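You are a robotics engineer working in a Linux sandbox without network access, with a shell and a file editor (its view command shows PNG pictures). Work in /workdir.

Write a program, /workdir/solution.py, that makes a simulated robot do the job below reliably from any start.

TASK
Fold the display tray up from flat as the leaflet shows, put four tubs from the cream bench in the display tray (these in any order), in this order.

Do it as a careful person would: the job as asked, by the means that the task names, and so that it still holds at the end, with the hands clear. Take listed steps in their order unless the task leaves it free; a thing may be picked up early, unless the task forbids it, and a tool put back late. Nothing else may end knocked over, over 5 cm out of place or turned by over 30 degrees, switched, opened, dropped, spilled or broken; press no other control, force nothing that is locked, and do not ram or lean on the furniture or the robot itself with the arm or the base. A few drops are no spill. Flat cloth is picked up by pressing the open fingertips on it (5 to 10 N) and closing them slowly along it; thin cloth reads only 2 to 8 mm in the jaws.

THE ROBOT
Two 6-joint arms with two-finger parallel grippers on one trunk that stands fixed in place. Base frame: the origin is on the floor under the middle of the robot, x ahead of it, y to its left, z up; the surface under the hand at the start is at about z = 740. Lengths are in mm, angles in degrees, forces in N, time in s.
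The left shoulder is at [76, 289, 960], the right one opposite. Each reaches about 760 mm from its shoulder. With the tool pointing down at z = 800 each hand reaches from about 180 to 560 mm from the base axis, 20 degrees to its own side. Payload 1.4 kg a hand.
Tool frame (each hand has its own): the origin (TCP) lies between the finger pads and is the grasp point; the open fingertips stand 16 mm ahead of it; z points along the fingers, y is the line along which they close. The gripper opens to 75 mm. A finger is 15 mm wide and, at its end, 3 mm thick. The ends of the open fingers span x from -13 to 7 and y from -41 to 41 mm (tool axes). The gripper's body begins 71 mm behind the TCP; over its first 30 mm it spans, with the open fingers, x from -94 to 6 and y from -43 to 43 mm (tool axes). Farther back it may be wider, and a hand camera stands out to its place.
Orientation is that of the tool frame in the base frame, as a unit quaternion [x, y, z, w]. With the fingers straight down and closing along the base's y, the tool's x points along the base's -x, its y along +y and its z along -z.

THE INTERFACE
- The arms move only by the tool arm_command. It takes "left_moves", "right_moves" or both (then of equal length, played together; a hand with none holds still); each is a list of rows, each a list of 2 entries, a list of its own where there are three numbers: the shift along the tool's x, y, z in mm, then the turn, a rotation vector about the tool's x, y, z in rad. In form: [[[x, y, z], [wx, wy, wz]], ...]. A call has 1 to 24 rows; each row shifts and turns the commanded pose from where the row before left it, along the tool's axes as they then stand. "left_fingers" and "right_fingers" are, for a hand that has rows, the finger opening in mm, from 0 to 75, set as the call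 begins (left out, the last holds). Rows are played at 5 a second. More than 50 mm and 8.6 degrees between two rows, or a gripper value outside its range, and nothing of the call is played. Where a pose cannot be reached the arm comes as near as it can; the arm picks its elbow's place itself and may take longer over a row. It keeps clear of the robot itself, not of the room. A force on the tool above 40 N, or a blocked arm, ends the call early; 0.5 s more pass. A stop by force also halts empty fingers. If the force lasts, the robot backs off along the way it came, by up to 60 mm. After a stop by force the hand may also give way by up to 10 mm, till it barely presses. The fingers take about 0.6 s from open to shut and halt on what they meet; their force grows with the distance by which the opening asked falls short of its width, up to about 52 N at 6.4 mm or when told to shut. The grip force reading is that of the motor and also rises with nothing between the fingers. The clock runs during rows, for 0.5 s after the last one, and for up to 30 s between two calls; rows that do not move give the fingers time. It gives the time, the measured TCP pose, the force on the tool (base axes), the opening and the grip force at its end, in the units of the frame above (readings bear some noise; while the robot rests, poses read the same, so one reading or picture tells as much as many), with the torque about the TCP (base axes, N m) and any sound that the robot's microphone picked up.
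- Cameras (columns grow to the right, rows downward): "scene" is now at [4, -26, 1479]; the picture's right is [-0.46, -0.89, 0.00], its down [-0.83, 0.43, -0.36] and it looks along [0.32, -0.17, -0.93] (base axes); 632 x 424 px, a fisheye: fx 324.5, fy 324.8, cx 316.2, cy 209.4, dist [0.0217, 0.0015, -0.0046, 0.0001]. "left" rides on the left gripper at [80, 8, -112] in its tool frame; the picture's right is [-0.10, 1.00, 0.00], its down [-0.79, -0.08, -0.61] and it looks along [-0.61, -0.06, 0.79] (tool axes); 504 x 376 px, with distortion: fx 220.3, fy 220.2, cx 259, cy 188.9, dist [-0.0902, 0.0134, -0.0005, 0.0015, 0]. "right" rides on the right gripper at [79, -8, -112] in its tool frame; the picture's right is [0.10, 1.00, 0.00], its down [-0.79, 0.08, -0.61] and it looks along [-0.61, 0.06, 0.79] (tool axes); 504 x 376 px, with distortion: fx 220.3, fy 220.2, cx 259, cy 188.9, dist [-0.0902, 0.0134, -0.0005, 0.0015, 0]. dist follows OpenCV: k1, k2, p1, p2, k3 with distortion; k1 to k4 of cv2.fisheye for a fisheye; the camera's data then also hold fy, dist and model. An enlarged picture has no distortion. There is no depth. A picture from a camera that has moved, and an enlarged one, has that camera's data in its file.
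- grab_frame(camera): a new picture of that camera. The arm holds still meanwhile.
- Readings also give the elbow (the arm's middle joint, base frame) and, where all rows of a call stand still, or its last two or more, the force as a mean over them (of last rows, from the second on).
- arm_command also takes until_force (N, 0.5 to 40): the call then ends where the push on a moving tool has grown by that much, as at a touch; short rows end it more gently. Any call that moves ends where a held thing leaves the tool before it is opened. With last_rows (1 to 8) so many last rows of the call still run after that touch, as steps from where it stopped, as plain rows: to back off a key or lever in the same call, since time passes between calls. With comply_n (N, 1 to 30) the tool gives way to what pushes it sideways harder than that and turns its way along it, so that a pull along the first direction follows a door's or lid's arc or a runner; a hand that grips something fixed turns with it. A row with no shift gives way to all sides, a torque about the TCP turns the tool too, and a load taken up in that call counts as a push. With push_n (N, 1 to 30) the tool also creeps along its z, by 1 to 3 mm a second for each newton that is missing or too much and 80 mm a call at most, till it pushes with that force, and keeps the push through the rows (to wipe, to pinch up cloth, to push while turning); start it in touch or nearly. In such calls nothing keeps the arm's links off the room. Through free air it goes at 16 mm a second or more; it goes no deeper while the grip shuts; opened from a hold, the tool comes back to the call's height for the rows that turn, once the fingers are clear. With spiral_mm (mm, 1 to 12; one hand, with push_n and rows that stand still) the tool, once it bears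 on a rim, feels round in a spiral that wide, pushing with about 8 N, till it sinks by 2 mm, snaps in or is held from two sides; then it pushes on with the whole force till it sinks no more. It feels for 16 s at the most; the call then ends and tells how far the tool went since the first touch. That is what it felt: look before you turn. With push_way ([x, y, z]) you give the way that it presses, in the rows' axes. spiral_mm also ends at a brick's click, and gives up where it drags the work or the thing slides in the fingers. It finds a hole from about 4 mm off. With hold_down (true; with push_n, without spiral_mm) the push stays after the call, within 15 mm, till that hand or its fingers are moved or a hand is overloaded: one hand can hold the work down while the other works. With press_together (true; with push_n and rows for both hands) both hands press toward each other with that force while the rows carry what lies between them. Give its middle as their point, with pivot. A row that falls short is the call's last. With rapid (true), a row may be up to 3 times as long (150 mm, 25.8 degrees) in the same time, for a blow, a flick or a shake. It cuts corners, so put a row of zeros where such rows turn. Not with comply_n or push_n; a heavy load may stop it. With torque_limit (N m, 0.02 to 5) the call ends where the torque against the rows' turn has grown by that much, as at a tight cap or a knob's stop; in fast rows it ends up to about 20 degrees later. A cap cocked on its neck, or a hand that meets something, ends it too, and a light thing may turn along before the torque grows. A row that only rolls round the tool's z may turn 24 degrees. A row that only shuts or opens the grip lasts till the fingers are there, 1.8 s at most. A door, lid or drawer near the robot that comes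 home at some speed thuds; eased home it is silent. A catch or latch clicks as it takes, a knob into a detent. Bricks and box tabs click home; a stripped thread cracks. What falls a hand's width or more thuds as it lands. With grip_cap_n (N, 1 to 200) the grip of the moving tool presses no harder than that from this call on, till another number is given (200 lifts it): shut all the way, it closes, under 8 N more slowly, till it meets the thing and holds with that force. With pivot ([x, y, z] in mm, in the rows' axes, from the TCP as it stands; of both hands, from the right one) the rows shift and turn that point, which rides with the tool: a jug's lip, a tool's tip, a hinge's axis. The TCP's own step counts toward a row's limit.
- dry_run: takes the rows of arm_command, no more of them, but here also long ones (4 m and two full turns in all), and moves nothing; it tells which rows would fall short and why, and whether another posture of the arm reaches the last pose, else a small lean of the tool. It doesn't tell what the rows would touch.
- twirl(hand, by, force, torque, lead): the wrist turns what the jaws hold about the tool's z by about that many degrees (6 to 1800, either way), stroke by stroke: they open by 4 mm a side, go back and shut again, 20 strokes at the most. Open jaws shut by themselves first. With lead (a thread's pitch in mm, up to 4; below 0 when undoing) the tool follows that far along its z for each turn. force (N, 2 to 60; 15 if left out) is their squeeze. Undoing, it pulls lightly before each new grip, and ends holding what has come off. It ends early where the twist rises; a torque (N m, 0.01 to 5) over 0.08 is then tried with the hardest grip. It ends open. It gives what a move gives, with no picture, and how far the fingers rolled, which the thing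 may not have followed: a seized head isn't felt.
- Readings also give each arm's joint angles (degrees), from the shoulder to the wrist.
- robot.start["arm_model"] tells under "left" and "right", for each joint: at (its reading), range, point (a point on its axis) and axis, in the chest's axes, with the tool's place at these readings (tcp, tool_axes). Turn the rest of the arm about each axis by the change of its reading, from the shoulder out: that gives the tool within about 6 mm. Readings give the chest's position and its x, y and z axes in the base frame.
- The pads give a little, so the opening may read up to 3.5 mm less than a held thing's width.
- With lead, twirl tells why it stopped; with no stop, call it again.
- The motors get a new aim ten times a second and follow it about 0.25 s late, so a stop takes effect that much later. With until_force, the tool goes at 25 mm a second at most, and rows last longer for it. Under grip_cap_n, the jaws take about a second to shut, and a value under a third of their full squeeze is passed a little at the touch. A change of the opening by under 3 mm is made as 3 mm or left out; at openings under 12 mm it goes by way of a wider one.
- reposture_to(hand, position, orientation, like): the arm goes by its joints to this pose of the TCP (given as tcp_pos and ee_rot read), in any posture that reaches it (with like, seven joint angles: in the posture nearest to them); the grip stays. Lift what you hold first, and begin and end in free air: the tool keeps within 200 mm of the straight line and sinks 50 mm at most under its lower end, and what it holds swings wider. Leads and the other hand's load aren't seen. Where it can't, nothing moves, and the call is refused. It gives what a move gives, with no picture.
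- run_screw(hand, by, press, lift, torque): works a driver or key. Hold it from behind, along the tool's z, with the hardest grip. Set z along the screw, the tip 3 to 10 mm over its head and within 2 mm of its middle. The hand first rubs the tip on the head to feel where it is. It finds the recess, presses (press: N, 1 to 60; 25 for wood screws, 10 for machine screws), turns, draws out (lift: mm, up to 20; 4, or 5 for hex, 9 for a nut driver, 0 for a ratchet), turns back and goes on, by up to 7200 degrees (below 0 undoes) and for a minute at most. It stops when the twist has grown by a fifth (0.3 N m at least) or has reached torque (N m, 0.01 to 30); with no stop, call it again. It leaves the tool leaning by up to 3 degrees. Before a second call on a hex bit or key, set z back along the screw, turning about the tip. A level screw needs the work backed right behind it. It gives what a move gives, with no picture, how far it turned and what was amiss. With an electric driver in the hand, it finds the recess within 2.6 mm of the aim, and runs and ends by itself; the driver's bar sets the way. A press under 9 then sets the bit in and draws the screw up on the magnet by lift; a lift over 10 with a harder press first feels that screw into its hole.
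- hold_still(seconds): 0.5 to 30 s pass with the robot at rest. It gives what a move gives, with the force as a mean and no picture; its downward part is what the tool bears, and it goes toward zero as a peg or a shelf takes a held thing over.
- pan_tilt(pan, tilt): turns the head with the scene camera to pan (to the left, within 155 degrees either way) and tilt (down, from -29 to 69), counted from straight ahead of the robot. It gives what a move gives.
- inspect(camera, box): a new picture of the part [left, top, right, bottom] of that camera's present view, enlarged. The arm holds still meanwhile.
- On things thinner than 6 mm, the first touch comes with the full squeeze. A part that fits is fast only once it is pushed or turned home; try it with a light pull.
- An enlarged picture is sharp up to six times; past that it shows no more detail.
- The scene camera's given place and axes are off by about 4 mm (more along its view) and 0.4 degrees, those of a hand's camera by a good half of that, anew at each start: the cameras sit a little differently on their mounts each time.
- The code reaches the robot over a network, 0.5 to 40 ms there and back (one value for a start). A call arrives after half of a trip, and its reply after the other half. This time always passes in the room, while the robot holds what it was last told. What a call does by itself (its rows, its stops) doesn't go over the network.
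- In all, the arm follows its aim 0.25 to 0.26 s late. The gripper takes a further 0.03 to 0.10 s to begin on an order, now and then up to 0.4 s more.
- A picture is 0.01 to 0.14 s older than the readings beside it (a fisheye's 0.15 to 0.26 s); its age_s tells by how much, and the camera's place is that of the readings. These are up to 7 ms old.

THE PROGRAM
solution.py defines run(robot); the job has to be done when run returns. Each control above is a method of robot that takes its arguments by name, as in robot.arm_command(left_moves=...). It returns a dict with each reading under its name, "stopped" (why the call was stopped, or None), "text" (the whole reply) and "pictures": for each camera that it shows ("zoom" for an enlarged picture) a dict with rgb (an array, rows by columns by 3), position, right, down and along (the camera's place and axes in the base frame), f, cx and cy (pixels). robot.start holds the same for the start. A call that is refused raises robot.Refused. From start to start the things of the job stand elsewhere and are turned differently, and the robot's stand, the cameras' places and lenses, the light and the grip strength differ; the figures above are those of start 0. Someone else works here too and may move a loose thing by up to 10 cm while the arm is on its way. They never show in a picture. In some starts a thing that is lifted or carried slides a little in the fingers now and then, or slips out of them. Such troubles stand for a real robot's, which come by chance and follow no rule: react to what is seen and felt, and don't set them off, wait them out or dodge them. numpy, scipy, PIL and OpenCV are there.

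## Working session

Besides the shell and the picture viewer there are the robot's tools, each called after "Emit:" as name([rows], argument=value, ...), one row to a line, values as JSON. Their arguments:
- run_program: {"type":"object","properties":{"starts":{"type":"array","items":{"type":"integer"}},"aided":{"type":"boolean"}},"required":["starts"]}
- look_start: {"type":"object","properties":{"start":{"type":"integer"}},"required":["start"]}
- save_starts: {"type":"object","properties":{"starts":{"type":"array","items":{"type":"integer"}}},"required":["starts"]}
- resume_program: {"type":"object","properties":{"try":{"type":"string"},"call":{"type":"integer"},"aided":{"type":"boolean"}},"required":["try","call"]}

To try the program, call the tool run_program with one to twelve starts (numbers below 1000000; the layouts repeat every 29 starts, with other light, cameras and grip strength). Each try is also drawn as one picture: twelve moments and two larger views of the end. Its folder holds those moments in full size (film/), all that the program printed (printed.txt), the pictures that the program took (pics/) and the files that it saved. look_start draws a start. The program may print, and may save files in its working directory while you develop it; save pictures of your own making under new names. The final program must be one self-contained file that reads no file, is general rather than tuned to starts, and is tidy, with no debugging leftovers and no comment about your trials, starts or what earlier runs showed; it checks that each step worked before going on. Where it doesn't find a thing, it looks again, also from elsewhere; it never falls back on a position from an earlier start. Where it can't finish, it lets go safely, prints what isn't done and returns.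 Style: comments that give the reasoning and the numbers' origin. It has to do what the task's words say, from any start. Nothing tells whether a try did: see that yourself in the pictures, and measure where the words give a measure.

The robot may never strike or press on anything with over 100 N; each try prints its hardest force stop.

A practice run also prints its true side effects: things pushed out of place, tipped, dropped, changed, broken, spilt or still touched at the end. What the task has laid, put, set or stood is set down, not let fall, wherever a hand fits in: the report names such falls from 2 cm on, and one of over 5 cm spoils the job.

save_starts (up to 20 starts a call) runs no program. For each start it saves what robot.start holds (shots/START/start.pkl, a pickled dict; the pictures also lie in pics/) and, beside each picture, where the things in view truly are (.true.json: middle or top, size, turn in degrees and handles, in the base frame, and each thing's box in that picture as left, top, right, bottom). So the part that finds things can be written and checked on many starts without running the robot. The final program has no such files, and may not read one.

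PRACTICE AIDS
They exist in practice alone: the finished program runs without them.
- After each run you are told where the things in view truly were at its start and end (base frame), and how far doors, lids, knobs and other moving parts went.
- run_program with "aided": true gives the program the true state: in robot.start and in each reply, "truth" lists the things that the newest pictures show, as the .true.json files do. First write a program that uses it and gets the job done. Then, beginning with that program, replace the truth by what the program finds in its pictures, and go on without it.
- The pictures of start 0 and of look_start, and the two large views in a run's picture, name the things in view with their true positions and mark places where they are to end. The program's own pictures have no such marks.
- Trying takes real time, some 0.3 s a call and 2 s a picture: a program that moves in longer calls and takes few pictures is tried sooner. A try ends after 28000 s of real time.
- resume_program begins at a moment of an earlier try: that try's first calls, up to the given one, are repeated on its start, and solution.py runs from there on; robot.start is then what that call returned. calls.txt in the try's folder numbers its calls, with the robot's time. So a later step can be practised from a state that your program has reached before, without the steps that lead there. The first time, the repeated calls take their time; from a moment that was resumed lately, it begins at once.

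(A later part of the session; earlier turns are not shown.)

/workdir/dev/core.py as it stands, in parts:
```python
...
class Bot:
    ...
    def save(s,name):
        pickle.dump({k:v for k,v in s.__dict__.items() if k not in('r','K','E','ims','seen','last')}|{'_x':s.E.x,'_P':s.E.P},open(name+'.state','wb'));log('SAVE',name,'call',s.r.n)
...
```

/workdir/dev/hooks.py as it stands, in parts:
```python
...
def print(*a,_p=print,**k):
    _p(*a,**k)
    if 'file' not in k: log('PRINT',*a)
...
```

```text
truly, parts that move: display tray left front ear turns from 90 (shut) to 0 (open) degrees: 0 at the start, -78.8 to 163.9 on the way, 89.7 at the end; display tray front wall turns from 90 (shut) to 0 (open) degrees: 0 at the start, -0.1 to 161.3 on the way, 89.3 at the end; display tray left outer wall turns from 90 (shut) to 0 (open) degrees: 0 at the start, 0 to 90.5 on the way, 89.4 at the end; display tray left wall top turns from 90 (shut) to 0 (open) degrees: 0 at the start, 0 to 99.8 on the way, 91.2 at the end; display tray left inner wall turns from 90 (shut) to 0 (open) degrees: 0 at the start, 0 to 109.5 on the way, 88 at the end; display tray right front ear turns from 90 (shut) to 0 (open) degrees: 0 at the start, -78.8 to 159.6 on the way, 89.7 at the end; display tray right outer wall turns from 90 (shut) to 0 (open) degrees: 0 at the start, -0.1 to 92.5 on the way, 89.4 at the end; display tray right wall top turns from 90 (shut) to 0 (open) degrees: 0 at the start, 0 to 99.1 on the way, 92.6 at the end
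Done: the tray is folded and locked, and the four tubs stand in it.

start 80011: the program ran to its end; ended at 540 s after 339 calls; force stops 0; side effects: none; picture: runs/112_start80011/film.png
truly, at the start (base frame, mm): display tray middle [445.0, -40.0, 741.0], turned -149.0 degrees; tub middle [370.0, 202.0, 780.0], turned -117.0 degrees; display tray inside top [447.0, -44.0, 743.0], turned -149.0 degrees; tub middle [463.0, 236.0, 780.0], turned -112.0 degrees; tub middle [455.0, -337.0, 780.0], turned -94.0 degrees; tub middle [354.0, -423.0, 780.0], turned -101.0 degrees; display tray right inner wall middle [302.0, -126.0, 741.0], turned to 0.0 degrees (shut 90.0, open 0.0); display tray right front ear middle [288.0, -14.0, 741.0], turned to 0.0 degrees (shut 90.0, open 0.0); display tray right wall top middle [326.0, -112.0, 741.0], turned to 0.0 degrees (shut 90.0, open 0.0); display tray right outer wall middle [349.0, -98.0, 741.0], turned to 0.0 degrees (shut 90.0, open 0.0); display tray front wall middle [391.0, 50.0, 741.0], turned to 0.0 degrees (shut 90.0, open 0.0); display tray right back ear middle [395.0, -192.0, 741.0], turned to 0.0 degrees (shut 90.0, open 0.0); display tray back wall middle [500.0, -131.0, 741.0], turned to 0.0 degrees (shut 90.0, open 0.0); display tray left front ear middle [496.0, 112.0, 741.0], turned to 0.0 degrees (shut 90.0, open 0.0); display tray left outer wall middle [542.0, 17.0, 741.0], turned to 0.0 degrees (shut 90.0, open 0.0); display tray left wall top middle [565.0, 32.0, 741.0], turned to 0.0 degrees (shut 90.0, open 0.0)
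truly, at the end (base frame, mm): display tray middle [445.0, -8.0, 741.0], turned -89.0 degrees; tub middle [408.0, 30.0, 783.0], turned -33.0 degrees; display tray inside top [449.0, -7.0, 743.0], turned -89.0 degrees; tub middle [477.0, 34.0, 783.0], turned -175.0 degrees; tub middle [478.0, -46.0, 783.0], turned -107.0 degrees; tub middle [409.0, -47.0, 783.0], turned -104.0 degrees; display tray right front ear middle [401.0, -93.0, 765.0], turned to 89.7 degrees (shut 90.0, open 0.0); display tray right wall top middle [446.0, -93.0, 790.0], turned to 90.2 degrees (shut 90.0, open 0.0); display tray left front ear middle [398.0, 77.0, 765.0], turned to 89.7 degrees (shut 90.0, open 0.0)
truly, parts that move: display tray right inner wall turns from 90 (shut) to 0 (open) degrees: 0 at the start, -1.4 to 110.4 on the way, 89 at the end; display tray right front ear turns from 90 (shut) to 0 (open) degrees: 0 at the start, -78.6 to 160.3 on the way, 89.7 at the end; display tray right wall top turns from 90 (shut) to 0 (open) degrees: 0 at the start, -0.7 to 99.7 on the way, 90.2 at the end; display tray right outer wall turns from 90 (shut) to 0 (open) degrees: 0 at the start, 0 to 91 on the way, 89.4 at the end; display tray front wall turns from 90 (shut) to 0 (open) degrees: 0 at the start, -0.1 to 161.1 on the way, 89.4 at the end; display tray right back ear turns from 90 (shut) to 0 (open) degrees: 0 at the start, -77 to 160.1 on the way, 89.6 at the end; display tray back wall turns from 90 (shut) to 0 (open) degrees: 0 at the start, -0.1 to 160.9 on the way, 89.4 at the end; display tray left front ear turns from 90 (shut) to 0 (open) degrees: 0 at the start, -78.6 to 161.2 on the way, 89.7 at the end
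Done: the tray is folded and locked, and the four tubs stand in it.

start 80012: the program ran to its end; ended at 600 s after 379 calls; force stops 0; side effects: none; picture: runs/112_start80012/film.png
truly, at the start (base frame, mm): display tray middle [510.0, -41.0, 741.0], turned 78.0 degrees; tub middle [366.0, -252.0, 780.0], turned -104.0 degrees; display tray inside top [506.0, -40.0, 743.0], turned 78.0 degrees; tub middle [367.0, 217.0, 780.0], turned -61.0 degrees; tub middle [390.0, -377.0, 780.0], turned -113.0 degrees; tub middle [543.0, 278.0, 780.0], turned -114.0 degrees; display tray right back ear middle [433.0, 99.0, 741.0], turned to 0.0 degrees (shut 90.0, open 0.0); display tray left back ear middle [383.0, -138.0, 741.0], turned to 0.0 degrees (shut 90.0, open 0.0); display tray back wall middle [407.0, -19.0, 741.0], turned to 0.0 degrees (shut 90.0, open 0.0); display tray left wall top middle [482.0, -178.0, 741.0], turned to 0.0 degrees (shut 90.0, open 0.0); display tray left inner wall middle [476.0, -204.0, 741.0], turned to 0.0 degrees (shut 90.0, open 0.0); display tray left outer wall middle [487.0, -151.0, 741.0], turned to 0.0 degrees (shut 90.0, open 0.0); display tray right outer wall middle [533.0, 69.0, 741.0], turned to 0.0 degrees (shut 90.0, open 0.0); display tray right wall top middle [539.0, 96.0, 741.0], turned to 0.0 degrees (shut 90.0, open 0.0); display tray right inner wall middle [544.0, 123.0, 741.0], turned to 0.0 degrees (shut 90.0, open 0.0); display tray left front ear middle [588.0, -181.0, 741.0], turned to 0.0 degrees (shut 90.0, open 0.0)
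truly, at the end (base frame, mm): display tray middle [448.0, -4.0, 741.0], turned 92.0 degrees; tub middle [485.0, -40.0, 783.0], turned -83.0 degrees; display tray inside top [444.0, -4.0, 743.0], turned 92.0 degrees; tub middle [409.0, 35.0, 783.0], turned -53.0 degrees; tub middle [479.0, 40.0, 783.0], turned -122.0 degrees; tub middle [412.0, -41.0, 783.0], turned -93.0 degrees; display tray left back ear middle [405.0, -90.0, 765.0], turned to 89.7 degrees (shut 90.0, open 0.0); display tray left wall top middle [450.0, -89.0, 789.0], turned to 91.5 degrees (shut 90.0, open 0.0); display tray left outer wall middle [450.0, -92.0, 766.0], turned to 89.4 degrees (shut 90.0, open 0.0); display tray right back ear middle [400.0, 80.0, 765.0], turned to 89.7 degrees (shut 90.0, open 0.0)
truly, parts that move: display tray right back ear turns from 90 (shut) to 0 (open) degrees: 0 at the start, -78.2 to 161.6 on the way, 89.7 at the end; display tray left back ear turns from 90 (shut) to 0 (open) degrees: 0 at the start, -78.7 to 159.5 on the way, 89.7 at the end; display tray back wall turns from 90 (shut) to 0 (open) degrees: 0 at the start, -0.1 to 161.2 on the way, 89.3 at the end; display tray left wall top turns from 90 (shut) to 0 (open) degrees: 0 at the start, -0.9 to 99.2 on the way, 91.5 at the end; display tray left inner wall turns from 90 (shut) to 0 (open) degrees: 0 at the start, -1.6 to 111.4 on the way, 87.7 at the end; display tray left outer wall turns from 90 (shut) to 0 (open) degrees: 0 at the start, 0 to 92.3 on the way, 89.4 at the end; display tray right outer wall turns from 90 (shut) to 0 (open) degrees: 0 at the start, 0 to 90.5 on the way, 89.4 at the end; display tray right wall top turns from 90 (shut) to 0 (open) degrees: 0 at the start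, -0.7 to 99.9 on the way, 93.1 at the end
Done: the tray is folded and locked, and the four tubs stand in it.
```

```bash
cd /workdir; cat > ends2.py <<'E'
import sys,glob
from PIL import Image,ImageDraw
ds=sorted(glob.glob(f'runs/{sys.argv[1]}_*'));W,H=400,260
m=Image.new('RGB',(W*4,H*((len(ds)+3)//4)))
for i,d in enumerate(ds):
    f=sorted(glob.glob(d+'/film/*'))
    if i==0:print(f)
    f=[x for x in f if 'end' not in x.split('/')[-1]] or f
    im=Image.open(f[-1]).convert('RGB');w,h=im.size
    im=im.crop((int(w*.25),int(h*.25),int(w*.75),int(h*.735))).resize((W,H),Image.LANCZOS)
    ImageDraw.Draw(im).text((4,4),d[-5:],fill='blue');m.paste(im,(W*(i%4),H*(i//4)))
m.save(f'ends_{sys.argv[1]}.png')
E
python3 ends2.py 112
```

```text
['runs/112_start80001/film/00_0s.png', 'runs/112_start80001/film/01_30s.png', 'runs/112_start80001/film/02_67s.png', 'runs/112_start80001/film/03_102s.png', 'runs/112_start80001/film/04_135s.png', 'runs/112_start80001/film/05_204s.png', 'runs/112_start80001/film/06_280s.png', 'runs/112_start80001/film/07_401s.png', 'runs/112_start80001/film/08_472s.png', 'runs/112_start80001/film/09_503s.png', 'runs/112_start80001/film/10_556s.png', 'runs/112_start80001/film/11_581s.png']
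```

View /workdir/ends_112.png

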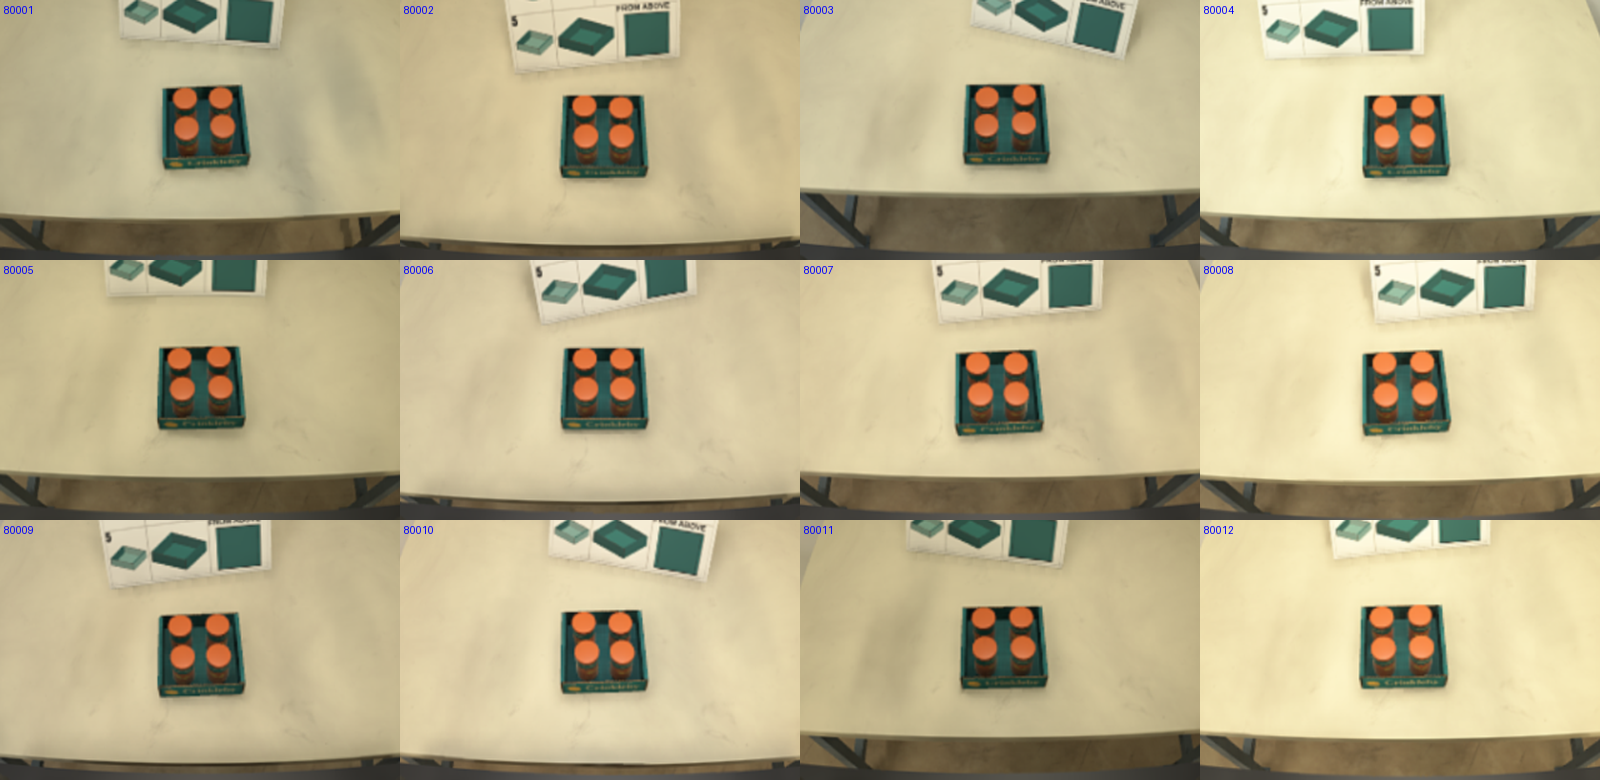

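Emit:
run_program(starts=[80013,80014,80015,80016,80017,80018,80019,80020,80021,80022,80023,80024])

```text
start 80013: the program ran to its end; ended at 605 s after 377 calls; force stops 0; side effects: none; picture: runs/113_start80013/film.png
truly, at the start (base frame, mm): display tray middle [519.0, 25.0, 741.0], turned 46.0 degrees; tub middle [547.0, -310.0, 780.0], turned -74.0 degrees; display tray inside top [517.0, 27.0, 743.0], turned 46.0 degrees; tub middle [434.0, 243.0, 780.0], turned -61.0 degrees; tub middle [401.0, -247.0, 780.0], turned -74.0 degrees; tub middle [461.0, 346.0, 780.0], turned -104.0 degrees; display tray back wall middle [443.0, 98.0, 741.0], turned to 0.0 degrees (shut 90.0, open 0.0); display tray left back ear middle [360.0, 9.0, 741.0], turned to 0.0 degrees (shut 90.0, open 0.0); display tray right back ear middle [528.0, 185.0, 741.0], turned to 0.0 degrees (shut 90.0, open 0.0); display tray left inner wall middle [404.0, -96.0, 741.0], turned to 0.0 degrees (shut 90.0, open 0.0); display tray left wall top middle [423.0, -76.0, 741.0], turned to 0.0 degrees (shut 90.0, open 0.0); display tray left outer wall middle [442.0, -57.0, 741.0], turned to 0.0 degrees (shut 90.0, open 0.0); display tray right outer wall middle [597.0, 106.0, 741.0], turned to 0.0 degrees (shut 90.0, open 0.0); display tray right wall top middle [616.0, 126.0, 741.0], turned to 0.0 degrees (shut 90.0, open 0.0); display tray right inner wall middle [635.0, 145.0, 741.0], turned to 0.0 degrees (shut 90.0, open 0.0); display tray left front ear middle [511.0, -135.0, 741.0], turned to 0.0 degrees (shut 90.0, open 0.0)
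truly, at the end (base frame, mm): display tray middle [450.0, -3.0, 741.0], turned 92.0 degrees; tub middle [414.0, 34.0, 783.0], turned -60.0 degrees; display tray inside top [446.0, -4.0, 743.0], turned 92.0 degrees; tub middle [415.0, -40.0, 783.0], turned -77.0 degrees; tub middle [481.0, -42.0, 783.0], turned 7.0 degrees; tub middle [480.0, 34.0, 783.0], turned 166.0 degrees; display tray left back ear middle [407.0, -90.0, 765.0], turned to 89.7 degrees (shut 90.0, open 0.0); display tray left wall top middle [453.0, -89.0, 789.0], turned to 93.0 degrees (shut 90.0, open 0.0); display tray left outer wall middle [453.0, -92.0, 766.0], turned to 89.4 degrees (shut 90.0, open 0.0); display tray right back ear middle [402.0, 80.0, 765.0], turned to 89.7 degrees (shut 90.0, open 0.0)
truly, parts that move: display tray back wall turns from 90 (shut) to 0 (open) degrees: 0 at the start, -0.1 to 161 on the way, 89.3 at the end; display tray left back ear turns from 90 (shut) to 0 (open) degrees: 0 at the start, -78.3 to 158.2 on the way, 89.7 at the end; display tray right back ear turns from 90 (shut) to 0 (open) degrees: 0 at the start, -78.1 to 163.8 on the way, 89.7 at the end; display tray left inner wall turns from 90 (shut) to 0 (open) degrees: 0 at the start, 0 to 111.2 on the way, 86.1 at the end; display tray left wall top turns from 90 (shut) to 0 (open) degrees: 0 at the start, 0 to 99.2 on the way, 93 at the end; display tray left outer wall turns from 90 (shut) to 0 (open) degrees: 0 at the start, 0 to 92.6 on the way, 89.4 at the end; display tray right outer wall turns from 90 (shut) to 0 (open) degrees: 0 at the start, 0 to 90.5 on the way, 89.4 at the end; display tray right wall top turns from 90 (shut) to 0 (open) degrees: 0 at the start, -0.3 to 99.9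 on the way, 94.5 at the end
Done: the tray is folded and locked, and the four tubs stand in it.

start 80014: the program ran to its end; ended at 535 s after 337 calls; force stops 0; side effects: none; picture: runs/113_start80014/film.png
truly, at the start (base frame, mm): display tray middle [435.0, -38.0, 741.0], turned 167.0 degrees; tub middle [502.0, 242.0, 780.0], turned -120.0 degrees; display tray inside top [434.0, -42.0, 743.0], turned 167.0 degrees; tub middle [582.0, 367.0, 780.0], turned -109.0 degrees; tub middle [374.0, -246.0, 780.0], turned -115.0 degrees; display tray back wall middle [411.0, -141.0, 741.0], turned to 0.0 degrees (shut 90.0, open 0.0); display tray right back ear middle [293.0, -112.0, 741.0], turned to -0.0 degrees (shut 90.0, open 0.0); display tray right outer wall middle [325.0, -12.0, 741.0], turned to 0.0 degrees (shut 90.0, open 0.0); display tray left back ear middle [529.0, -168.0, 741.0], turned to 0.0 degrees (shut 90.0, open 0.0); display tray right wall top middle [299.0, -6.0, 741.0], turned to 0.0 degrees (shut 90.0, open 0.0); display tray right inner wall middle [273.0, 0.0, 741.0], turned to 0.0 degrees (shut 90.0, open 0.0); display tray left outer wall middle [544.0, -64.0, 741.0], turned to 0.0 degrees (shut 90.0, open 0.0); display tray left wall top middle [571.0, -70.0, 741.0], turned to 0.0 degrees (shut 90.0, open 0.0); display tray front wall middle [459.0, 65.0, 741.0], turned to 0.0 degrees (shut 90.0, open 0.0); display tray left inner wall middle [597.0, -77.0, 741.0], turned to 0.0 degrees (shut 90.0, open 0.0); display tray right front ear middle [341.0, 91.0, 741.0], turned to 0.0 degrees (shut 90.0, open 0.0)
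truly, at the end (base frame, mm): display tray middle [445.0, -8.0, 741.0], turned -89.0 degrees; tub middle [411.0, -46.0, 783.0], turned -114.0 degrees; display tray inside top [449.0, -8.0, 743.0], turned -89.0 degrees; tub middle [482.0, -44.0, 783.0], turned -67.0 degrees; tub middle [407.0, 29.0, 783.0], turned -89.0 degrees; tub middle [476.0, 38.0, 783.0], turned 170.0 degrees; display tray right front ear middle [402.0, -94.0, 765.0], turned to 89.7 degrees (shut 90.0, open 0.0); display tray right wall top middle [447.0, -93.0, 789.0], turned to 90.7 degrees (shut 90.0, open 0.0)
truly, parts that move: display tray back wall turns from 90 (shut) to 0 (open) degrees: 0 at the start, -0.1 to 161.1 on the way, 89.3 at the end; display tray right back ear turns from 90 (shut) to 0 (open) degrees: -0 at the start, -78.2 to 161.2 on the way, 89.6 at the end; display tray right outer wall turns from 90 (shut) to 0 (open) degrees: 0 at the start, 0 to 92.4 on the way, 89.4 at the end; display tray left back ear turns from 90 (shut) to 0 (open) degrees: 0 at the start, -78 to 167 on the way, 89.7 at the end; display tray right wall top turns from 90 (shut) to 0 (open) degrees: 0 at the start, 0 to 99.9 on the way, 90.7 at the end; display tray right inner wall turns from 90 (shut) to 0 (open) degrees: 0 at the start, 0 to 112.8 on the way, 88.5 at the end; display tray left outer wall turns from 90 (shut) to 0 (open) degrees: 0 at the start, 0 to 90.5 on the way, 89.4 at the end; display tray left wall top turns from 90 (shut) to 0 (open) degrees: 0 at the start, 0 to 99.9 on the way, 91.1 at the end
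Done: the tray is folded and locked, and the four tubs stand in it.

start 80015: the program ran to its end; ended at 603 s after 384 calls; force stops 0; side effects: none; picture: runs/113_start80015/film.png
truly, at the start (base frame, mm): display tray middle [524.0, -1.0, 741.0], turned 63.0 degrees; tub middle [351.0, -205.0, 780.0], turned -122.0 degrees; display tray inside top [520.0, 1.0, 743.0], turned 63.0 degrees; tub middle [575.0, -259.0, 780.0], turned -98.0 degrees; tub middle [582.0, 268.0, 780.0], turned -64.0 degrees; tub middle [389.0, 256.0, 780.0], turned -117.0 degrees; display tray left inner wall middle [447.0, -149.0, 741.0], turned to 0.0 degrees (shut 90.0, open 0.0)
truly, at the end (base frame, mm): display tray middle [448.0, -15.0, 741.0], turned 90.0 degrees; tub middle [481.0, -52.0, 783.0], turned -71.0 degrees; display tray inside top [444.0, -15.0, 743.0], turned 90.0 degrees; tub middle [415.0, -50.0, 783.0], turned -135.0 degrees; tub middle [478.0, 27.0, 783.0], turned -146.0 degrees; tub middle [409.0, 23.0, 783.0], turned -118.0 degrees; display tray left back ear middle [404.0, -100.0, 765.0], turned to 89.7 degrees (shut 90.0, open 0.0); display tray right back ear middle [403.0, 70.0, 765.0], turned to 89.7 degrees (shut 90.0, open 0.0); display tray left wall top middle [449.0, -100.0, 789.0], turned to 91.3 degrees (shut 90.0, open 0.0)
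truly, parts that move: display tray left inner wall turns from 90 (shut) to 0 (open) degrees: 0 at the start, 0 to 110.9 on the way, 87.8 at the end; display tray right back ear turns from 90 (shut) to 0 (open) degrees: 0 at the start, -77.4 to 165.5 on the way, 89.7 at the end; display tray left outer wall turns from 90 (shut) to 0 (open) degrees: 0 at the start, -0.1 to 92.3 on the way, 89.4 at the end; display tray left wall top turns from 90 (shut) to 0 (open) degrees: 0 at the start, 0 to 99.3 on the way, 91.3 at the end; display tray left back ear turns from 90 (shut) to 0 (open) degrees: 0 at the start, -78.3 to 161.8 on the way, 89.7 at the end; display tray back wall turns from 90 (shut) to 0 (open) degrees: 0 at the start, -0.1 to 161 on the way, 89.3 at the end; display tray left front ear turns from 90 (shut) to 0 (open) degrees: 0 at the start, -78.6 to 159.8 on the way, 89.6 at the end; display tray front wall turns from 90 (shut) to 0 (open) degrees: 0 at the start, -0.1 to 161.1 on the way, 89.3 at the end
Done: the tray is folded and locked, and the four tubs stand in it.

start 80016: the program ran to its end; ended at 581 s after 364 calls; force stops 0; side effects: none; picture: runs/113_start80016/film.png
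truly, at the start (base frame, mm): display tray middle [507.0, -121.0, 741.0], turned 35.0 degrees; tub middle [538.0, 133.0, 780.0], turned -118.0 degrees; display tray inside top [504.0, -118.0, 743.0], turned 35.0 degrees; tub middle [652.0, 157.0, 780.0], turned -66.0 degrees; tub middle [528.0, -379.0, 780.0], turned -60.0 degrees; tub middle [403.0, -378.0, 780.0], turned -79.0 degrees; display tray left front ear middle [468.0, -277.0, 741.0], turned to 0.0 degrees (shut 90.0, open 0.0); display tray left inner wall middle [371.0, -218.0, 741.0], turned to 0.0 degrees (shut 90.0, open 0.0); display tray left wall top middle [393.0, -202.0, 741.0], turned to 0.0 degrees (shut 90.0, open 0.0)
truly, at the end (base frame, mm): display tray middle [447.0, -3.0, 741.0], turned 91.0 degrees; tub middle [481.0, -43.0, 783.0], turned 74.0 degrees; display tray inside top [443.0, -3.0, 743.0], turned 91.0 degrees; tub middle [476.0, 33.0, 783.0], turned -132.0 degrees; tub middle [409.0, 30.0, 783.0], turned -56.0 degrees; tub middle [411.0, -44.0, 783.0], turned -87.0 degrees; display tray left back ear middle [403.0, -89.0, 765.0], turned to 89.7 degrees (shut 90.0, open 0.0); display tray left wall top middle [448.0, -88.0, 789.0], turned to 91.9 degrees (shut 90.0, open 0.0); display tray right back ear middle [401.0, 81.0, 765.0], turned to 89.7 degrees (shut 90.0, open 0.0); display tray left outer wall middle [448.0, -92.0, 766.0], turned to 89.4 degrees (shut 90.0, open 0.0); display tray right wall top middle [446.0, 82.0, 789.0], turned to 94.5 degrees (shut 90.0, open 0.0)
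truly, parts that move: display tray left front ear turns from 90 (shut) to 0 (open) degrees: 0 at the start, -78.2 to 161.4 on the way, 89.6 at the end; display tray left inner wall turns from 90 (shut) to 0 (open) degrees: 0 at the start, 0 to 110.5 on the way, 87.3 at the end; display tray left wall top turns from 90 (shut) to 0 (open) degrees: 0 at the start, 0 to 99.8 on the way, 91.9 at the end; display tray left outer wall turns from 90 (shut) to 0 (open) degrees: 0 at the start, 0 to 92.3 on the way, 89.4 at the end; display tray left back ear turns from 90 (shut) to 0 (open) degrees: 0 at the start, -78.8 to 161.2 on the way, 89.7 at the end; display tray front wall turns from 90 (shut) to 0 (open) degrees: 0 at the start, -0.1 to 161 on the way, 89.3 at the end; display tray back wall turns from 90 (shut) to 0 (open) degrees: 0 at the start, -0.1 to 161.1 on the way, 89.3 at the end; display tray right outer wall turns from 90 (shut) to 0 (open) degrees: 0 at the start, 0 to 90.5 on the way, 89.4 at the end
Done: the tray is folded and locked, and the four tubs stand in it.

start 80017: the program ran to its end; ended at 569 s after 358 calls; force stops 0; side effects: none; picture: runs/113_start80017/film.png
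truly, at the start (base frame, mm): display tray middle [471.0, 30.0, 741.0], turned 46.0 degrees; tub middle [341.0, 298.0, 780.0], turned -59.0 degrees; display tray inside top [468.0, 32.0, 743.0], turned 46.0 degrees; tub middle [386.0, 432.0, 780.0], turned -119.0 degrees; tub middle [509.0, -194.0, 780.0], turned -106.0 degrees; tub middle [378.0, -226.0, 780.0], turned -89.0 degrees; display tray left inner wall middle [355.0, -90.0, 741.0], turned to 0.0 degrees (shut 90.0, open 0.0); display tray left wall top middle [374.0, -71.0, 741.0], turned to 0.0 degrees (shut 90.0, open 0.0); display tray left outer wall middle [393.0, -51.0, 741.0], turned to 0.0 degrees (shut 90.0, open 0.0); display tray left back ear middle [312.0, 15.0, 741.0], turned to 0.0 degrees (shut 90.0, open 0.0); display tray left front ear middle [461.0, -130.0, 741.0], turned to 0.0 degrees (shut 90.0, open 0.0); display tray back wall middle [395.0, 103.0, 741.0], turned to 0.0 degrees (shut 90.0, open 0.0); display tray right back ear middle [481.0, 190.0, 741.0], turned to 0.0 degrees (shut 90.0, open 0.0); display tray front wall middle [547.0, -44.0, 741.0], turned to 0.0 degrees (shut 90.0, open 0.0); display tray right outer wall middle [550.0, 110.0, 741.0], turned to 0.0 degrees (shut 90.0, open 0.0); display tray right wall top middle [569.0, 130.0, 741.0], turned to 0.0 degrees (shut 90.0, open 0.0)
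truly, at the end (base frame, mm): display tray middle [452.0, -6.0, 741.0], turned 90.0 degrees; tub middle [480.0, -45.0, 783.0], turned -87.0 degrees; display tray inside top [448.0, -6.0, 743.0], turned 90.0 degrees; tub middle [415.0, -44.0, 783.0], turned -106.0 degrees; tub middle [487.0, 33.0, 783.0], turned -153.0 degrees; tub middle [414.0, 32.0, 783.0], turned -149.0 degrees; display tray left back ear middle [408.0, -91.0, 765.0], turned to 89.7 degrees (shut 90.0, open 0.0); display tray right back ear middle [406.0, 79.0, 765.0], turned to 89.7 degrees (shut 90.0, open 0.0); display tray left wall top middle [453.0, -91.0, 789.0], turned to 93.5 degrees (shut 90.0, open 0.0)
truly, parts that move: display tray left inner wall turns from 90 (shut) to 0 (open) degrees: 0 at the start, 0 to 111.6 on the way, 85.6 at the end; display tray left wall top turns from 90 (shut) to 0 (open) degrees: 0 at the start, -0.1 to 99.4 on the way, 93.5 at the end; display tray left outer wall turns from 90 (shut) to 0 (open) degrees: 0 at the start, 0 to 92.4 on the way, 89.4 at the end; display tray left back ear turns from 90 (shut) to 0 (open) degrees: 0 at the start, -78.5 to 161.2 on the way, 89.7 at the end; display tray left front ear turns from 90 (shut) to 0 (open) degrees: 0 at the start, -78.3 to 161.4 on the way, 89.6 at the end; display tray back wall turns from 90 (shut) to 0 (open) degrees: 0 at the start, -0.1 to 161.1 on the way, 89.3 at the end; display tray right back ear turns from 90 (shut) to 0 (open) degrees: 0 at the start, -76.5 to 165.3 on the way, 89.7 at the end; display tray front wall turns from 90 (shut) to 0 (open) degrees: 0 at the start, -0.1 to 161 on the way, 89.3 at the end
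Done: the tray is folded and locked, and the four tubs stand in it.

start 80018: the program ran to its end; ended at 584 s after 371 calls; force stops 0; side effects: none; picture: runs/113_start80018/film.png
truly, at the start (base frame, mm): display tray middle [474.0, -37.0, 741.0], turned -108.0 degrees; tub middle [435.0, 224.0, 780.0], turned -76.0 degrees; display tray inside top [478.0, -38.0, 743.0], turned -108.0 degrees; tub middle [410.0, -429.0, 780.0], turned -62.0 degrees; tub middle [539.0, 232.0, 780.0], turned -116.0 degrees; tub middle [403.0, -329.0, 780.0], turned -96.0 degrees; display tray right front ear middle [337.0, -120.0, 741.0], turned to 0.0 degrees (shut 90.0, open 0.0); display tray right inner wall middle [422.0, -195.0, 741.0], turned to 0.0 degrees (shut 90.0, open 0.0); display tray right wall top middle [431.0, -170.0, 741.0], turned to 0.0 degrees (shut 90.0, open 0.0); display tray right outer wall middle [439.0, -144.0, 741.0], turned to 0.0 degrees (shut 90.0, open 0.0); display tray front wall middle [374.0, -4.0, 741.0], turned to 0.0 degrees (shut 90.0, open 0.0); display tray right back ear middle [536.0, -185.0, 741.0], turned to 0.0 degrees (shut 90.0, open 0.0); display tray left front ear middle [413.0, 111.0, 741.0], turned to 0.0 degrees (shut 90.0, open 0.0); display tray back wall middle [575.0, -70.0, 741.0], turned to 0.0 degrees (shut 90.0, open 0.0); display tray left outer wall middle [510.0, 70.0, 741.0], turned to 0.0 degrees (shut 90.0, open 0.0); display tray left wall top middle [518.0, 96.0, 741.0], turned to 0.0 degrees (shut 90.0, open 0.0)
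truly, at the end (base frame, mm): display tray middle [441.0, -8.0, 741.0], turned -88.0 degrees; tub middle [472.0, 35.0, 783.0], turned -137.0 degrees; display tray inside top [445.0, -7.0, 743.0], turned -88.0 degrees; tub middle [401.0, 26.0, 783.0], turned -56.0 degrees; tub middle [479.0, -45.0, 783.0], turned -60.0 degrees; tub middle [408.0, -46.0, 783.0], turned -39.0 degrees; display tray right front ear middle [399.0, -95.0, 765.0], turned to 89.7 degrees (shut 90.0, open 0.0); display tray right wall top middle [444.0, -93.0, 789.0], turned to 91.9 degrees (shut 90.0, open 0.0); display tray right outer wall middle [444.0, -96.0, 766.0], turned to 89.4 degrees (shut 90.0, open 0.0)
truly, parts that move: display tray right front ear turns from 90 (shut) to 0 (open) degrees: 0 at the start, -78.7 to 160.1 on the way, 89.7 at the end; display tray right inner wall turns from 90 (shut) to 0 (open) degrees: 0 at the start, 0 to 110.2 on the way, 87.2 at the end; display tray right wall top turns from 90 (shut) to 0 (open) degrees: 0 at the start, 0 to 99.7 on the way, 91.9 at the end; display tray right outer wall turns from 90 (shut) to 0 (open) degrees: 0 at the start, 0 to 92.4 on the way, 89.4 at the end; display tray front wall turns from 90 (shut) to 0 (open) degrees: 0 at the start, -0.1 to 161.2 on the way, 89.3 at the end; display tray right back ear turns from 90 (shut) to 0 (open) degrees: 0 at the start, -77.3 to 160.3 on the way, 89.6 at the end; display tray left front ear turns from 90 (shut) to 0 (open) degrees: 0 at the start, -78.2 to 164.5 on the way, 89.7 at the end; display tray back wall turns from 90 (shut) to 0 (open) degrees: 0 at the start, -0.1 to 160.8 on the way, 89.3 at the end
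Done: the tray is folded and locked, and the four tubs stand in it.

start 80019: the program ran to its end; ended at 605 s after 388 calls; force stops 1, the hardest at 40 N; side effects: none; picture: runs/113_start80019/film.png
truly, at the start (base frame, mm): display tray middle [368.0, -29.0, 741.0], turned -99.0 degrees; tub middle [289.0, -279.0, 780.0], turned -121.0 degrees; display tray inside top [371.0, -30.0, 743.0], turned -99.0 degrees; tub middle [495.0, -346.0, 780.0], turned -50.0 degrees; tub middle [410.0, 278.0, 780.0], turned -86.0 degrees; tub middle [298.0, 280.0, 780.0], turned -54.0 degrees; display tray left front ear middle [283.0, 107.0, 741.0], turned to 0.0 degrees (shut 90.0, open 0.0); display tray left wall top middle [389.0, 109.0, 741.0], turned to 0.0 degrees (shut 90.0, open 0.0); display tray left inner wall middle [393.0, 136.0, 741.0], turned to 0.0 degrees (shut 90.0, open 0.0); display tray left outer wall middle [385.0, 82.0, 741.0], turned to 0.0 degrees (shut 90.0, open 0.0); display tray front wall middle [263.0, -13.0, 741.0], turned to 0.0 degrees (shut 90.0, open 0.0); display tray left back ear middle [489.0, 75.0, 741.0], turned to 0.0 degrees (shut 90.0, open 0.0); display tray right front ear middle [246.0, -133.0, 741.0], turned to 0.0 degrees (shut 90.0, open 0.0); display tray right outer wall middle [350.0, -140.0, 741.0], turned to 0.0 degrees (shut 90.0, open 0.0); display tray right wall top middle [346.0, -167.0, 741.0], turned to 0.0 degrees (shut 90.0, open 0.0); display tray right inner wall middle [342.0, -194.0, 741.0], turned to 0.0 degrees (shut 90.0, open 0.0)
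truly, at the end (base frame, mm): display tray middle [442.0, 78.0, 741.0], turned 89.0 degrees; tub middle [403.0, 38.0, 783.0], turned -121.0 degrees; display tray inside top [438.0, 78.0, 743.0], turned 89.0 degrees; tub middle [474.0, 108.0, 783.0], turned -106.0 degrees; tub middle [406.0, 112.0, 783.0], turned -57.0 degrees; tub middle [471.0, 34.0, 783.0], turned 36.0 degrees; display tray right back ear middle [398.0, 163.0, 765.0], turned to 89.7 degrees (shut 90.0, open 0.0); display tray right wall top middle [443.0, 163.0, 789.0], turned to 92.7 degrees (shut 90.0, open 0.0); display tray right outer wall middle [443.0, 166.0, 766.0], turned to 89.4 degrees (shut 90.0, open 0.0); display tray right inner wall middle [443.0, 159.0, 766.0], turned to 86.4 degrees (shut 90.0, open 0.0); display tray back wall middle [360.0, 79.0, 766.0], turned to 89.3 degrees (shut 90.0, open 0.0)
truly, parts that move: display tray left front ear turns from 90 (shut) to 0 (open) degrees: 0 at the start, -78.3 to 163.6 on the way, 89.6 at the end; display tray left wall top turns from 90 (shut) to 0 (open) degrees: 0 at the start, -0.2 to 99.1 on the way, 91.9 at the end; display tray left inner wall turns from 90 (shut) to 0 (open) degrees: 0 at the start, 0 to 112.9 on the way, 87.3 at the end; display tray left outer wall turns from 90 (shut) to 0 (open) degrees: 0 at the start, -1 to 93.6 on the way, 89.4 at the end; display tray front wall turns from 90 (shut) to 0 (open) degrees: 0 at the start, -0.1 to 161 on the way, 89.3 at the end; display tray left back ear turns from 90 (shut) to 0 (open) degrees: 0 at the start, -44.3 to 161 on the way, 89.7 at the end; display tray right front ear turns from 90 (shut) to 0 (open) degrees: 0 at the start, -78.3 to 160.6 on the way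, 89.7 at the end; display tray right outer wall turns from 90 (shut) to 0 (open) degrees: 0 at the start, 0 to 90.5 on the way, 89.4 at the end
drag was interrupted: stopped in row 2 (right hand): the force on the tool passed its limit at 40 N (the readings are from after the stop); the commanded pose is now the measured one
Done: the tray is folded and locked, and the four tubs stand in it.

start 80020: the program ran to its end; ended at 605 s after 390 calls; force stops 0; side effects: none; picture: runs/113_start80020/film.png
truly, at the start (base frame, mm): display tray middle [449.0, -39.0, 741.0], turned -108.0 degrees; tub middle [424.0, 205.0, 780.0], turned -73.0 degrees; display tray inside top [453.0, -40.0, 743.0], turned -108.0 degrees; tub middle [560.0, 220.0, 780.0], turned -105.0 degrees; tub middle [570.0, -284.0, 780.0], turned -108.0 degrees; tub middle [447.0, -298.0, 780.0], turned -99.0 degrees; display tray left front ear middle [388.0, 110.0, 741.0], turned to 0.0 degrees (shut 90.0, open 0.0); display tray right inner wall middle [396.0, -197.0, 741.0], turned to 0.0 degrees (shut 90.0, open 0.0); display tray right wall top middle [405.0, -171.0, 741.0], turned to 0.0 degrees (shut 90.0, open 0.0)
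truly, at the end (base frame, mm): display tray middle [440.0, 3.0, 741.0], turned -89.0 degrees; tub middle [401.0, 42.0, 783.0], turned -38.0 degrees; display tray inside top [444.0, 3.0, 743.0], turned -89.0 degrees; tub middle [402.0, -37.0, 783.0], turned -102.0 degrees; tub middle [470.0, -36.0, 783.0], turned -78.0 degrees; tub middle [469.0, 47.0, 783.0], turned -179.0 degrees; display tray right front ear middle [397.0, -83.0, 765.0], turned to 89.7 degrees (shut 90.0, open 0.0); display tray right wall top middle [442.0, -82.0, 789.0], turned to 91.8 degrees (shut 90.0, open 0.0); display tray left front ear middle [393.0, 87.0, 765.0], turned to 89.7 degrees (shut 90.0, open 0.0); display tray right outer wall middle [442.0, -86.0, 766.0], turned to 89.4 degrees (shut 90.0, open 0.0)
truly, parts that move: display tray left front ear turns from 90 (shut) to 0 (open) degrees: 0 at the start, -78.5 to 161.7 on the way, 89.7 at the end; display tray right inner wall turns from 90 (shut) to 0 (open) degrees: 0 at the start, 0 to 110.6 on the way, 87.4 at the end; display tray right wall top turns from 90 (shut) to 0 (open) degrees: 0 at the start, -0.1 to 99.1 on the way, 91.8 at the end; display tray right front ear turns from 90 (shut) to 0 (open) degrees: 0 at the start, -78.5 to 159.5 on the way, 89.7 at the end; display tray right outer wall turns from 90 (shut) to 0 (open) degrees: 0 at the start, 0 to 92.3 on the way, 89.4 at the end; display tray right back ear turns from 90 (shut) to 0 (open) degrees: 0 at the start, -77.9 to 160.9 on the way, 89.6 at the end; display tray front wall turns from 90 (shut) to 0 (open) degrees: 0 at the start, -0.1 to 161.1 on the way, 89.3 at the end; display tray back wall turns from 90 (shut) to 0 (open) degrees: -0 at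 the start, -0.1 to 161 on the way, 89.3 at the end
Done: the tray is folded and locked, and the four tubs stand in it.

start 80021: the program ran to its end; ended at 675 s after 421 calls; force stops 0; side effects: none; picture: runs/113_start80021/film.png
truly, at the start (base frame, mm): display tray middle [474.0, -71.0, 741.0], turned -91.0 degrees; tub middle [500.0, -453.0, 780.0], turned -55.0 degrees; display tray inside top [478.0, -71.0, 743.0], turned -91.0 degrees; tub middle [509.0, 251.0, 780.0], turned -120.0 degrees; tub middle [405.0, 200.0, 780.0], turned -88.0 degrees; tub middle [389.0, -304.0, 780.0], turned -128.0 degrees; display tray right front ear middle [367.0, -190.0, 741.0], turned to 0.0 degrees (shut 90.0, open 0.0); display tray left front ear middle [372.0, 53.0, 741.0], turned to 0.0 degrees (shut 90.0, open 0.0); display tray front wall middle [368.0, -69.0, 741.0], turned to 0.0 degrees (shut 90.0, open 0.0); display tray right outer wall middle [472.0, -184.0, 741.0], turned to 0.0 degrees (shut 90.0, open 0.0); display tray right wall top middle [471.0, -211.0, 741.0], turned to 0.0 degrees (shut 90.0, open 0.0); display tray right inner wall middle [470.0, -238.0, 741.0], turned to 0.0 degrees (shut 90.0, open 0.0); display tray left inner wall middle [478.0, 96.0, 741.0], turned to 0.0 degrees (shut 90.0, open 0.0); display tray left wall top middle [477.0, 69.0, 741.0], turned to 0.0 degrees (shut 90.0, open 0.0); display tray left outer wall middle [476.0, 41.0, 741.0], turned to 0.0 degrees (shut 90.0, open 0.0); display tray right back ear middle [576.0, -195.0, 741.0], turned to 0.0 degrees (shut 90.0, open 0.0)
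truly, at the end (base frame, mm): display tray middle [427.0, -6.0, 741.0], turned -90.0 degrees; tub middle [393.0, -40.0, 783.0], turned -121.0 degrees; display tray inside top [431.0, -6.0, 743.0], turned -90.0 degrees; tub middle [460.0, 35.0, 783.0], turned -162.0 degrees; tub middle [391.0, 32.0, 783.0], turned -46.0 degrees; tub middle [462.0, -44.0, 783.0], turned 46.0 degrees; display tray left front ear middle [381.0, 78.0, 765.0], turned to 89.7 degrees (shut 90.0, open 0.0); display tray left wall top middle [427.0, 79.0, 790.0], turned to 90.3 degrees (shut 90.0, open 0.0); display tray right front ear middle [382.0, -92.0, 765.0], turned to 89.7 degrees (shut 90.0, open 0.0); display tray left outer wall middle [427.0, 82.0, 766.0], turned to 89.4 degrees (shut 90.0, open 0.0); display tray right wall top middle [428.0, -92.0, 789.0], turned to 91.0 degrees (shut 90.0, open 0.0)
truly, parts that move: display tray right front ear turns from 90 (shut) to 0 (open) degrees: 0 at the start, -77.8 to 159.9 on the way, 89.7 at the end; display tray left front ear turns from 90 (shut) to 0 (open) degrees: 0 at the start, -77.3 to 161.7 on the way, 89.7 at the end; display tray front wall turns from 90 (shut) to 0 (open) degrees: 0 at the start, -0.1 to 160.9 on the way, 89.3 at the end; display tray right outer wall turns from 90 (shut) to 0 (open) degrees: 0 at the start, -0.1 to 92.6 on the way, 89.4 at the end; display tray right wall top turns from 90 (shut) to 0 (open) degrees: 0 at the start, -0.2 to 99.8 on the way, 91 at the end; display tray right inner wall turns from 90 (shut) to 0 (open) degrees: 0 at the start, 0 to 113.3 on the way, 88.2 at the end; display tray left inner wall turns from 90 (shut) to 0 (open) degrees: 0 at the start, 0 to 109.7 on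 the way, 88.8 at the end; display tray left wall top turns from 90 (shut) to 0 (open) degrees: 0 at the start, -0.2 to 100 on the way, 90.3 at the end
stand_aside was interrupted: stopped in row 14 (left hand): the held thing left the tool; the commanded pose is now the measured one
right_tub was interrupted: stopped in row 7 (left hand): the held thing left the tool; the commanded pose is now the measured one
Done: the tray is folded and locked, and the four tubs stand in it.

start 80022: the program ran to its end; ended at 572 s after 370 calls; force stops 0; side effects: none; picture: runs/113_start80022/film.png
truly, at the start (base frame, mm): display tray middle [484.0, 18.0, 741.0], turned 117.0 degrees; tub middle [261.0, -139.0, 780.0], turned -84.0 degrees; display tray inside top [480.0, 16.0, 743.0], turned 117.0 degrees; tub middle [302.0, 222.0, 780.0], turned -64.0 degrees; tub middle [351.0, -181.0, 780.0], turned -115.0 degrees; tub middle [445.0, 367.0, 780.0], turned -82.0 degrees; display tray right inner wall middle [407.0, 166.0, 741.0], turned to 0.0 degrees (shut 90.0, open 0.0); display tray right wall top middle [419.0, 143.0, 741.0], turned to 0.0 degrees (shut 90.0, open 0.0); display tray right outer wall middle [432.0, 118.0, 741.0], turned to 0.0 degrees (shut 90.0, open 0.0); display tray right back ear middle [335.0, 78.0, 741.0], turned to 0.0 degrees (shut 90.0, open 0.0); display tray right front ear middle [521.0, 174.0, 741.0], turned to 0.0 degrees (shut 90.0, open 0.0); display tray back wall middle [390.0, -30.0, 741.0], turned to 0.0 degrees (shut 90.0, open 0.0); display tray left back ear middle [447.0, -138.0, 741.0], turned to 0.0 degrees (shut 90.0, open 0.0); display tray front wall middle [578.0, 67.0, 741.0], turned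 to 0.0 degrees (shut 90.0, open 0.0); display tray left outer wall middle [535.0, -82.0, 741.0], turned to 0.0 degrees (shut 90.0, open 0.0); display tray left wall top middle [548.0, -106.0, 741.0], turned to 0.0 degrees (shut 90.0, open 0.0)
truly, at the end (base frame, mm): display tray middle [430.0, -4.0, 741.0], turned -88.0 degrees; tub middle [466.0, -41.0, 783.0], turned -165.0 degrees; display tray inside top [434.0, -4.0, 743.0], turned -88.0 degrees; tub middle [396.0, -42.0, 783.0], turned -113.0 degrees; tub middle [394.0, 33.0, 783.0], turned -57.0 degrees; tub middle [463.0, 39.0, 783.0], turned -166.0 degrees; display tray right front ear middle [388.0, -90.0, 765.0], turned to 89.7 degrees (shut 90.0, open 0.0); display tray right wall top middle [433.0, -89.0, 789.0], turned to 93.2 degrees (shut 90.0, open 0.0); display tray right outer wall middle [433.0, -92.0, 766.0], turned to 89.4 degrees (shut 90.0, open 0.0); display tray left front ear middle [383.0, 80.0, 765.0], turned to 89.7 degrees (shut 90.0, open 0.0)
truly, parts that move: display tray right inner wall turns from 90 (shut) to 0 (open) degrees: 0 at the start, 0 to 111.2 on the way, 86 at the end; display tray right wall top turns from 90 (shut) to 0 (open) degrees: 0 at the start, 0 to 99.4 on the way, 93.2 at the end; display tray right outer wall turns from 90 (shut) to 0 (open) degrees: 0 at the start, -0.1 to 92.4 on the way, 89.4 at the end; display tray right back ear turns from 90 (shut) to 0 (open) degrees: 0 at the start, -78.8 to 161.5 on the way, 89.6 at the end; display tray right front ear turns from 90 (shut) to 0 (open) degrees: 0 at the start, -78.8 to 158.6 on the way, 89.7 at the end; display tray back wall turns from 90 (shut) to 0 (open) degrees: 0 at the start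, -0.1 to 161.3 on the way, 89.3 at the end; display tray left back ear turns from 90 (shut) to 0 (open) degrees: 0 at the start, -78.8 to 166.7 on the way, 89.7 at the end; display tray front wall turns from 90 (shut) to 0 (open) degrees: 0 at the start, -0.1 to 161.2 on the way, 89.3 at the end
Done: the tray is folded and locked, and the four tubs stand in it.

start 80023: the program ran to its end; ended at 822 s after 522 calls; force stops 0; side effects: none; picture: runs/113_start80023/film.png
truly, at the start (base frame, mm): display tray middle [518.0, 43.0, 741.0], turned 71.0 degrees; tub middle [495.0, -245.0, 780.0], turned -111.0 degrees; display tray inside top [514.0, 44.0, 743.0], turned 71.0 degrees; tub middle [591.0, -223.0, 780.0], turned -115.0 degrees; tub middle [418.0, 356.0, 780.0], turned -115.0 degrees; tub middle [535.0, 342.0, 780.0], turned -84.0 degrees; display tray left back ear middle [380.0, -39.0, 741.0], turned to 0.0 degrees (shut 90.0, open 0.0); display tray left inner wall middle [465.0, -115.0, 741.0], turned to 0.0 degrees (shut 90.0, open 0.0); display tray left wall top middle [473.0, -90.0, 741.0], turned to 0.0 degrees (shut 90.0, open 0.0); display tray left outer wall middle [482.0, -64.0, 741.0], turned to 0.0 degrees (shut 90.0, open 0.0); display tray back wall middle [418.0, 76.0, 741.0], turned to 0.0 degrees (shut 90.0, open 0.0); display tray left front ear middle [578.0, -106.0, 741.0], turned to 0.0 degrees (shut 90.0, open 0.0); display tray front wall middle [618.0, 9.0, 741.0], turned to 0.0 degrees (shut 90.0, open 0.0); display tray right back ear middle [458.0, 191.0, 741.0], turned to 0.0 degrees (shut 90.0, open 0.0); display tray right outer wall middle [554.0, 149.0, 741.0], turned to 0.0 degrees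 (shut 90.0, open 0.0); display tray right wall top middle [562.0, 175.0, 741.0], turned to 0.0 degrees (shut 90.0, open 0.0)
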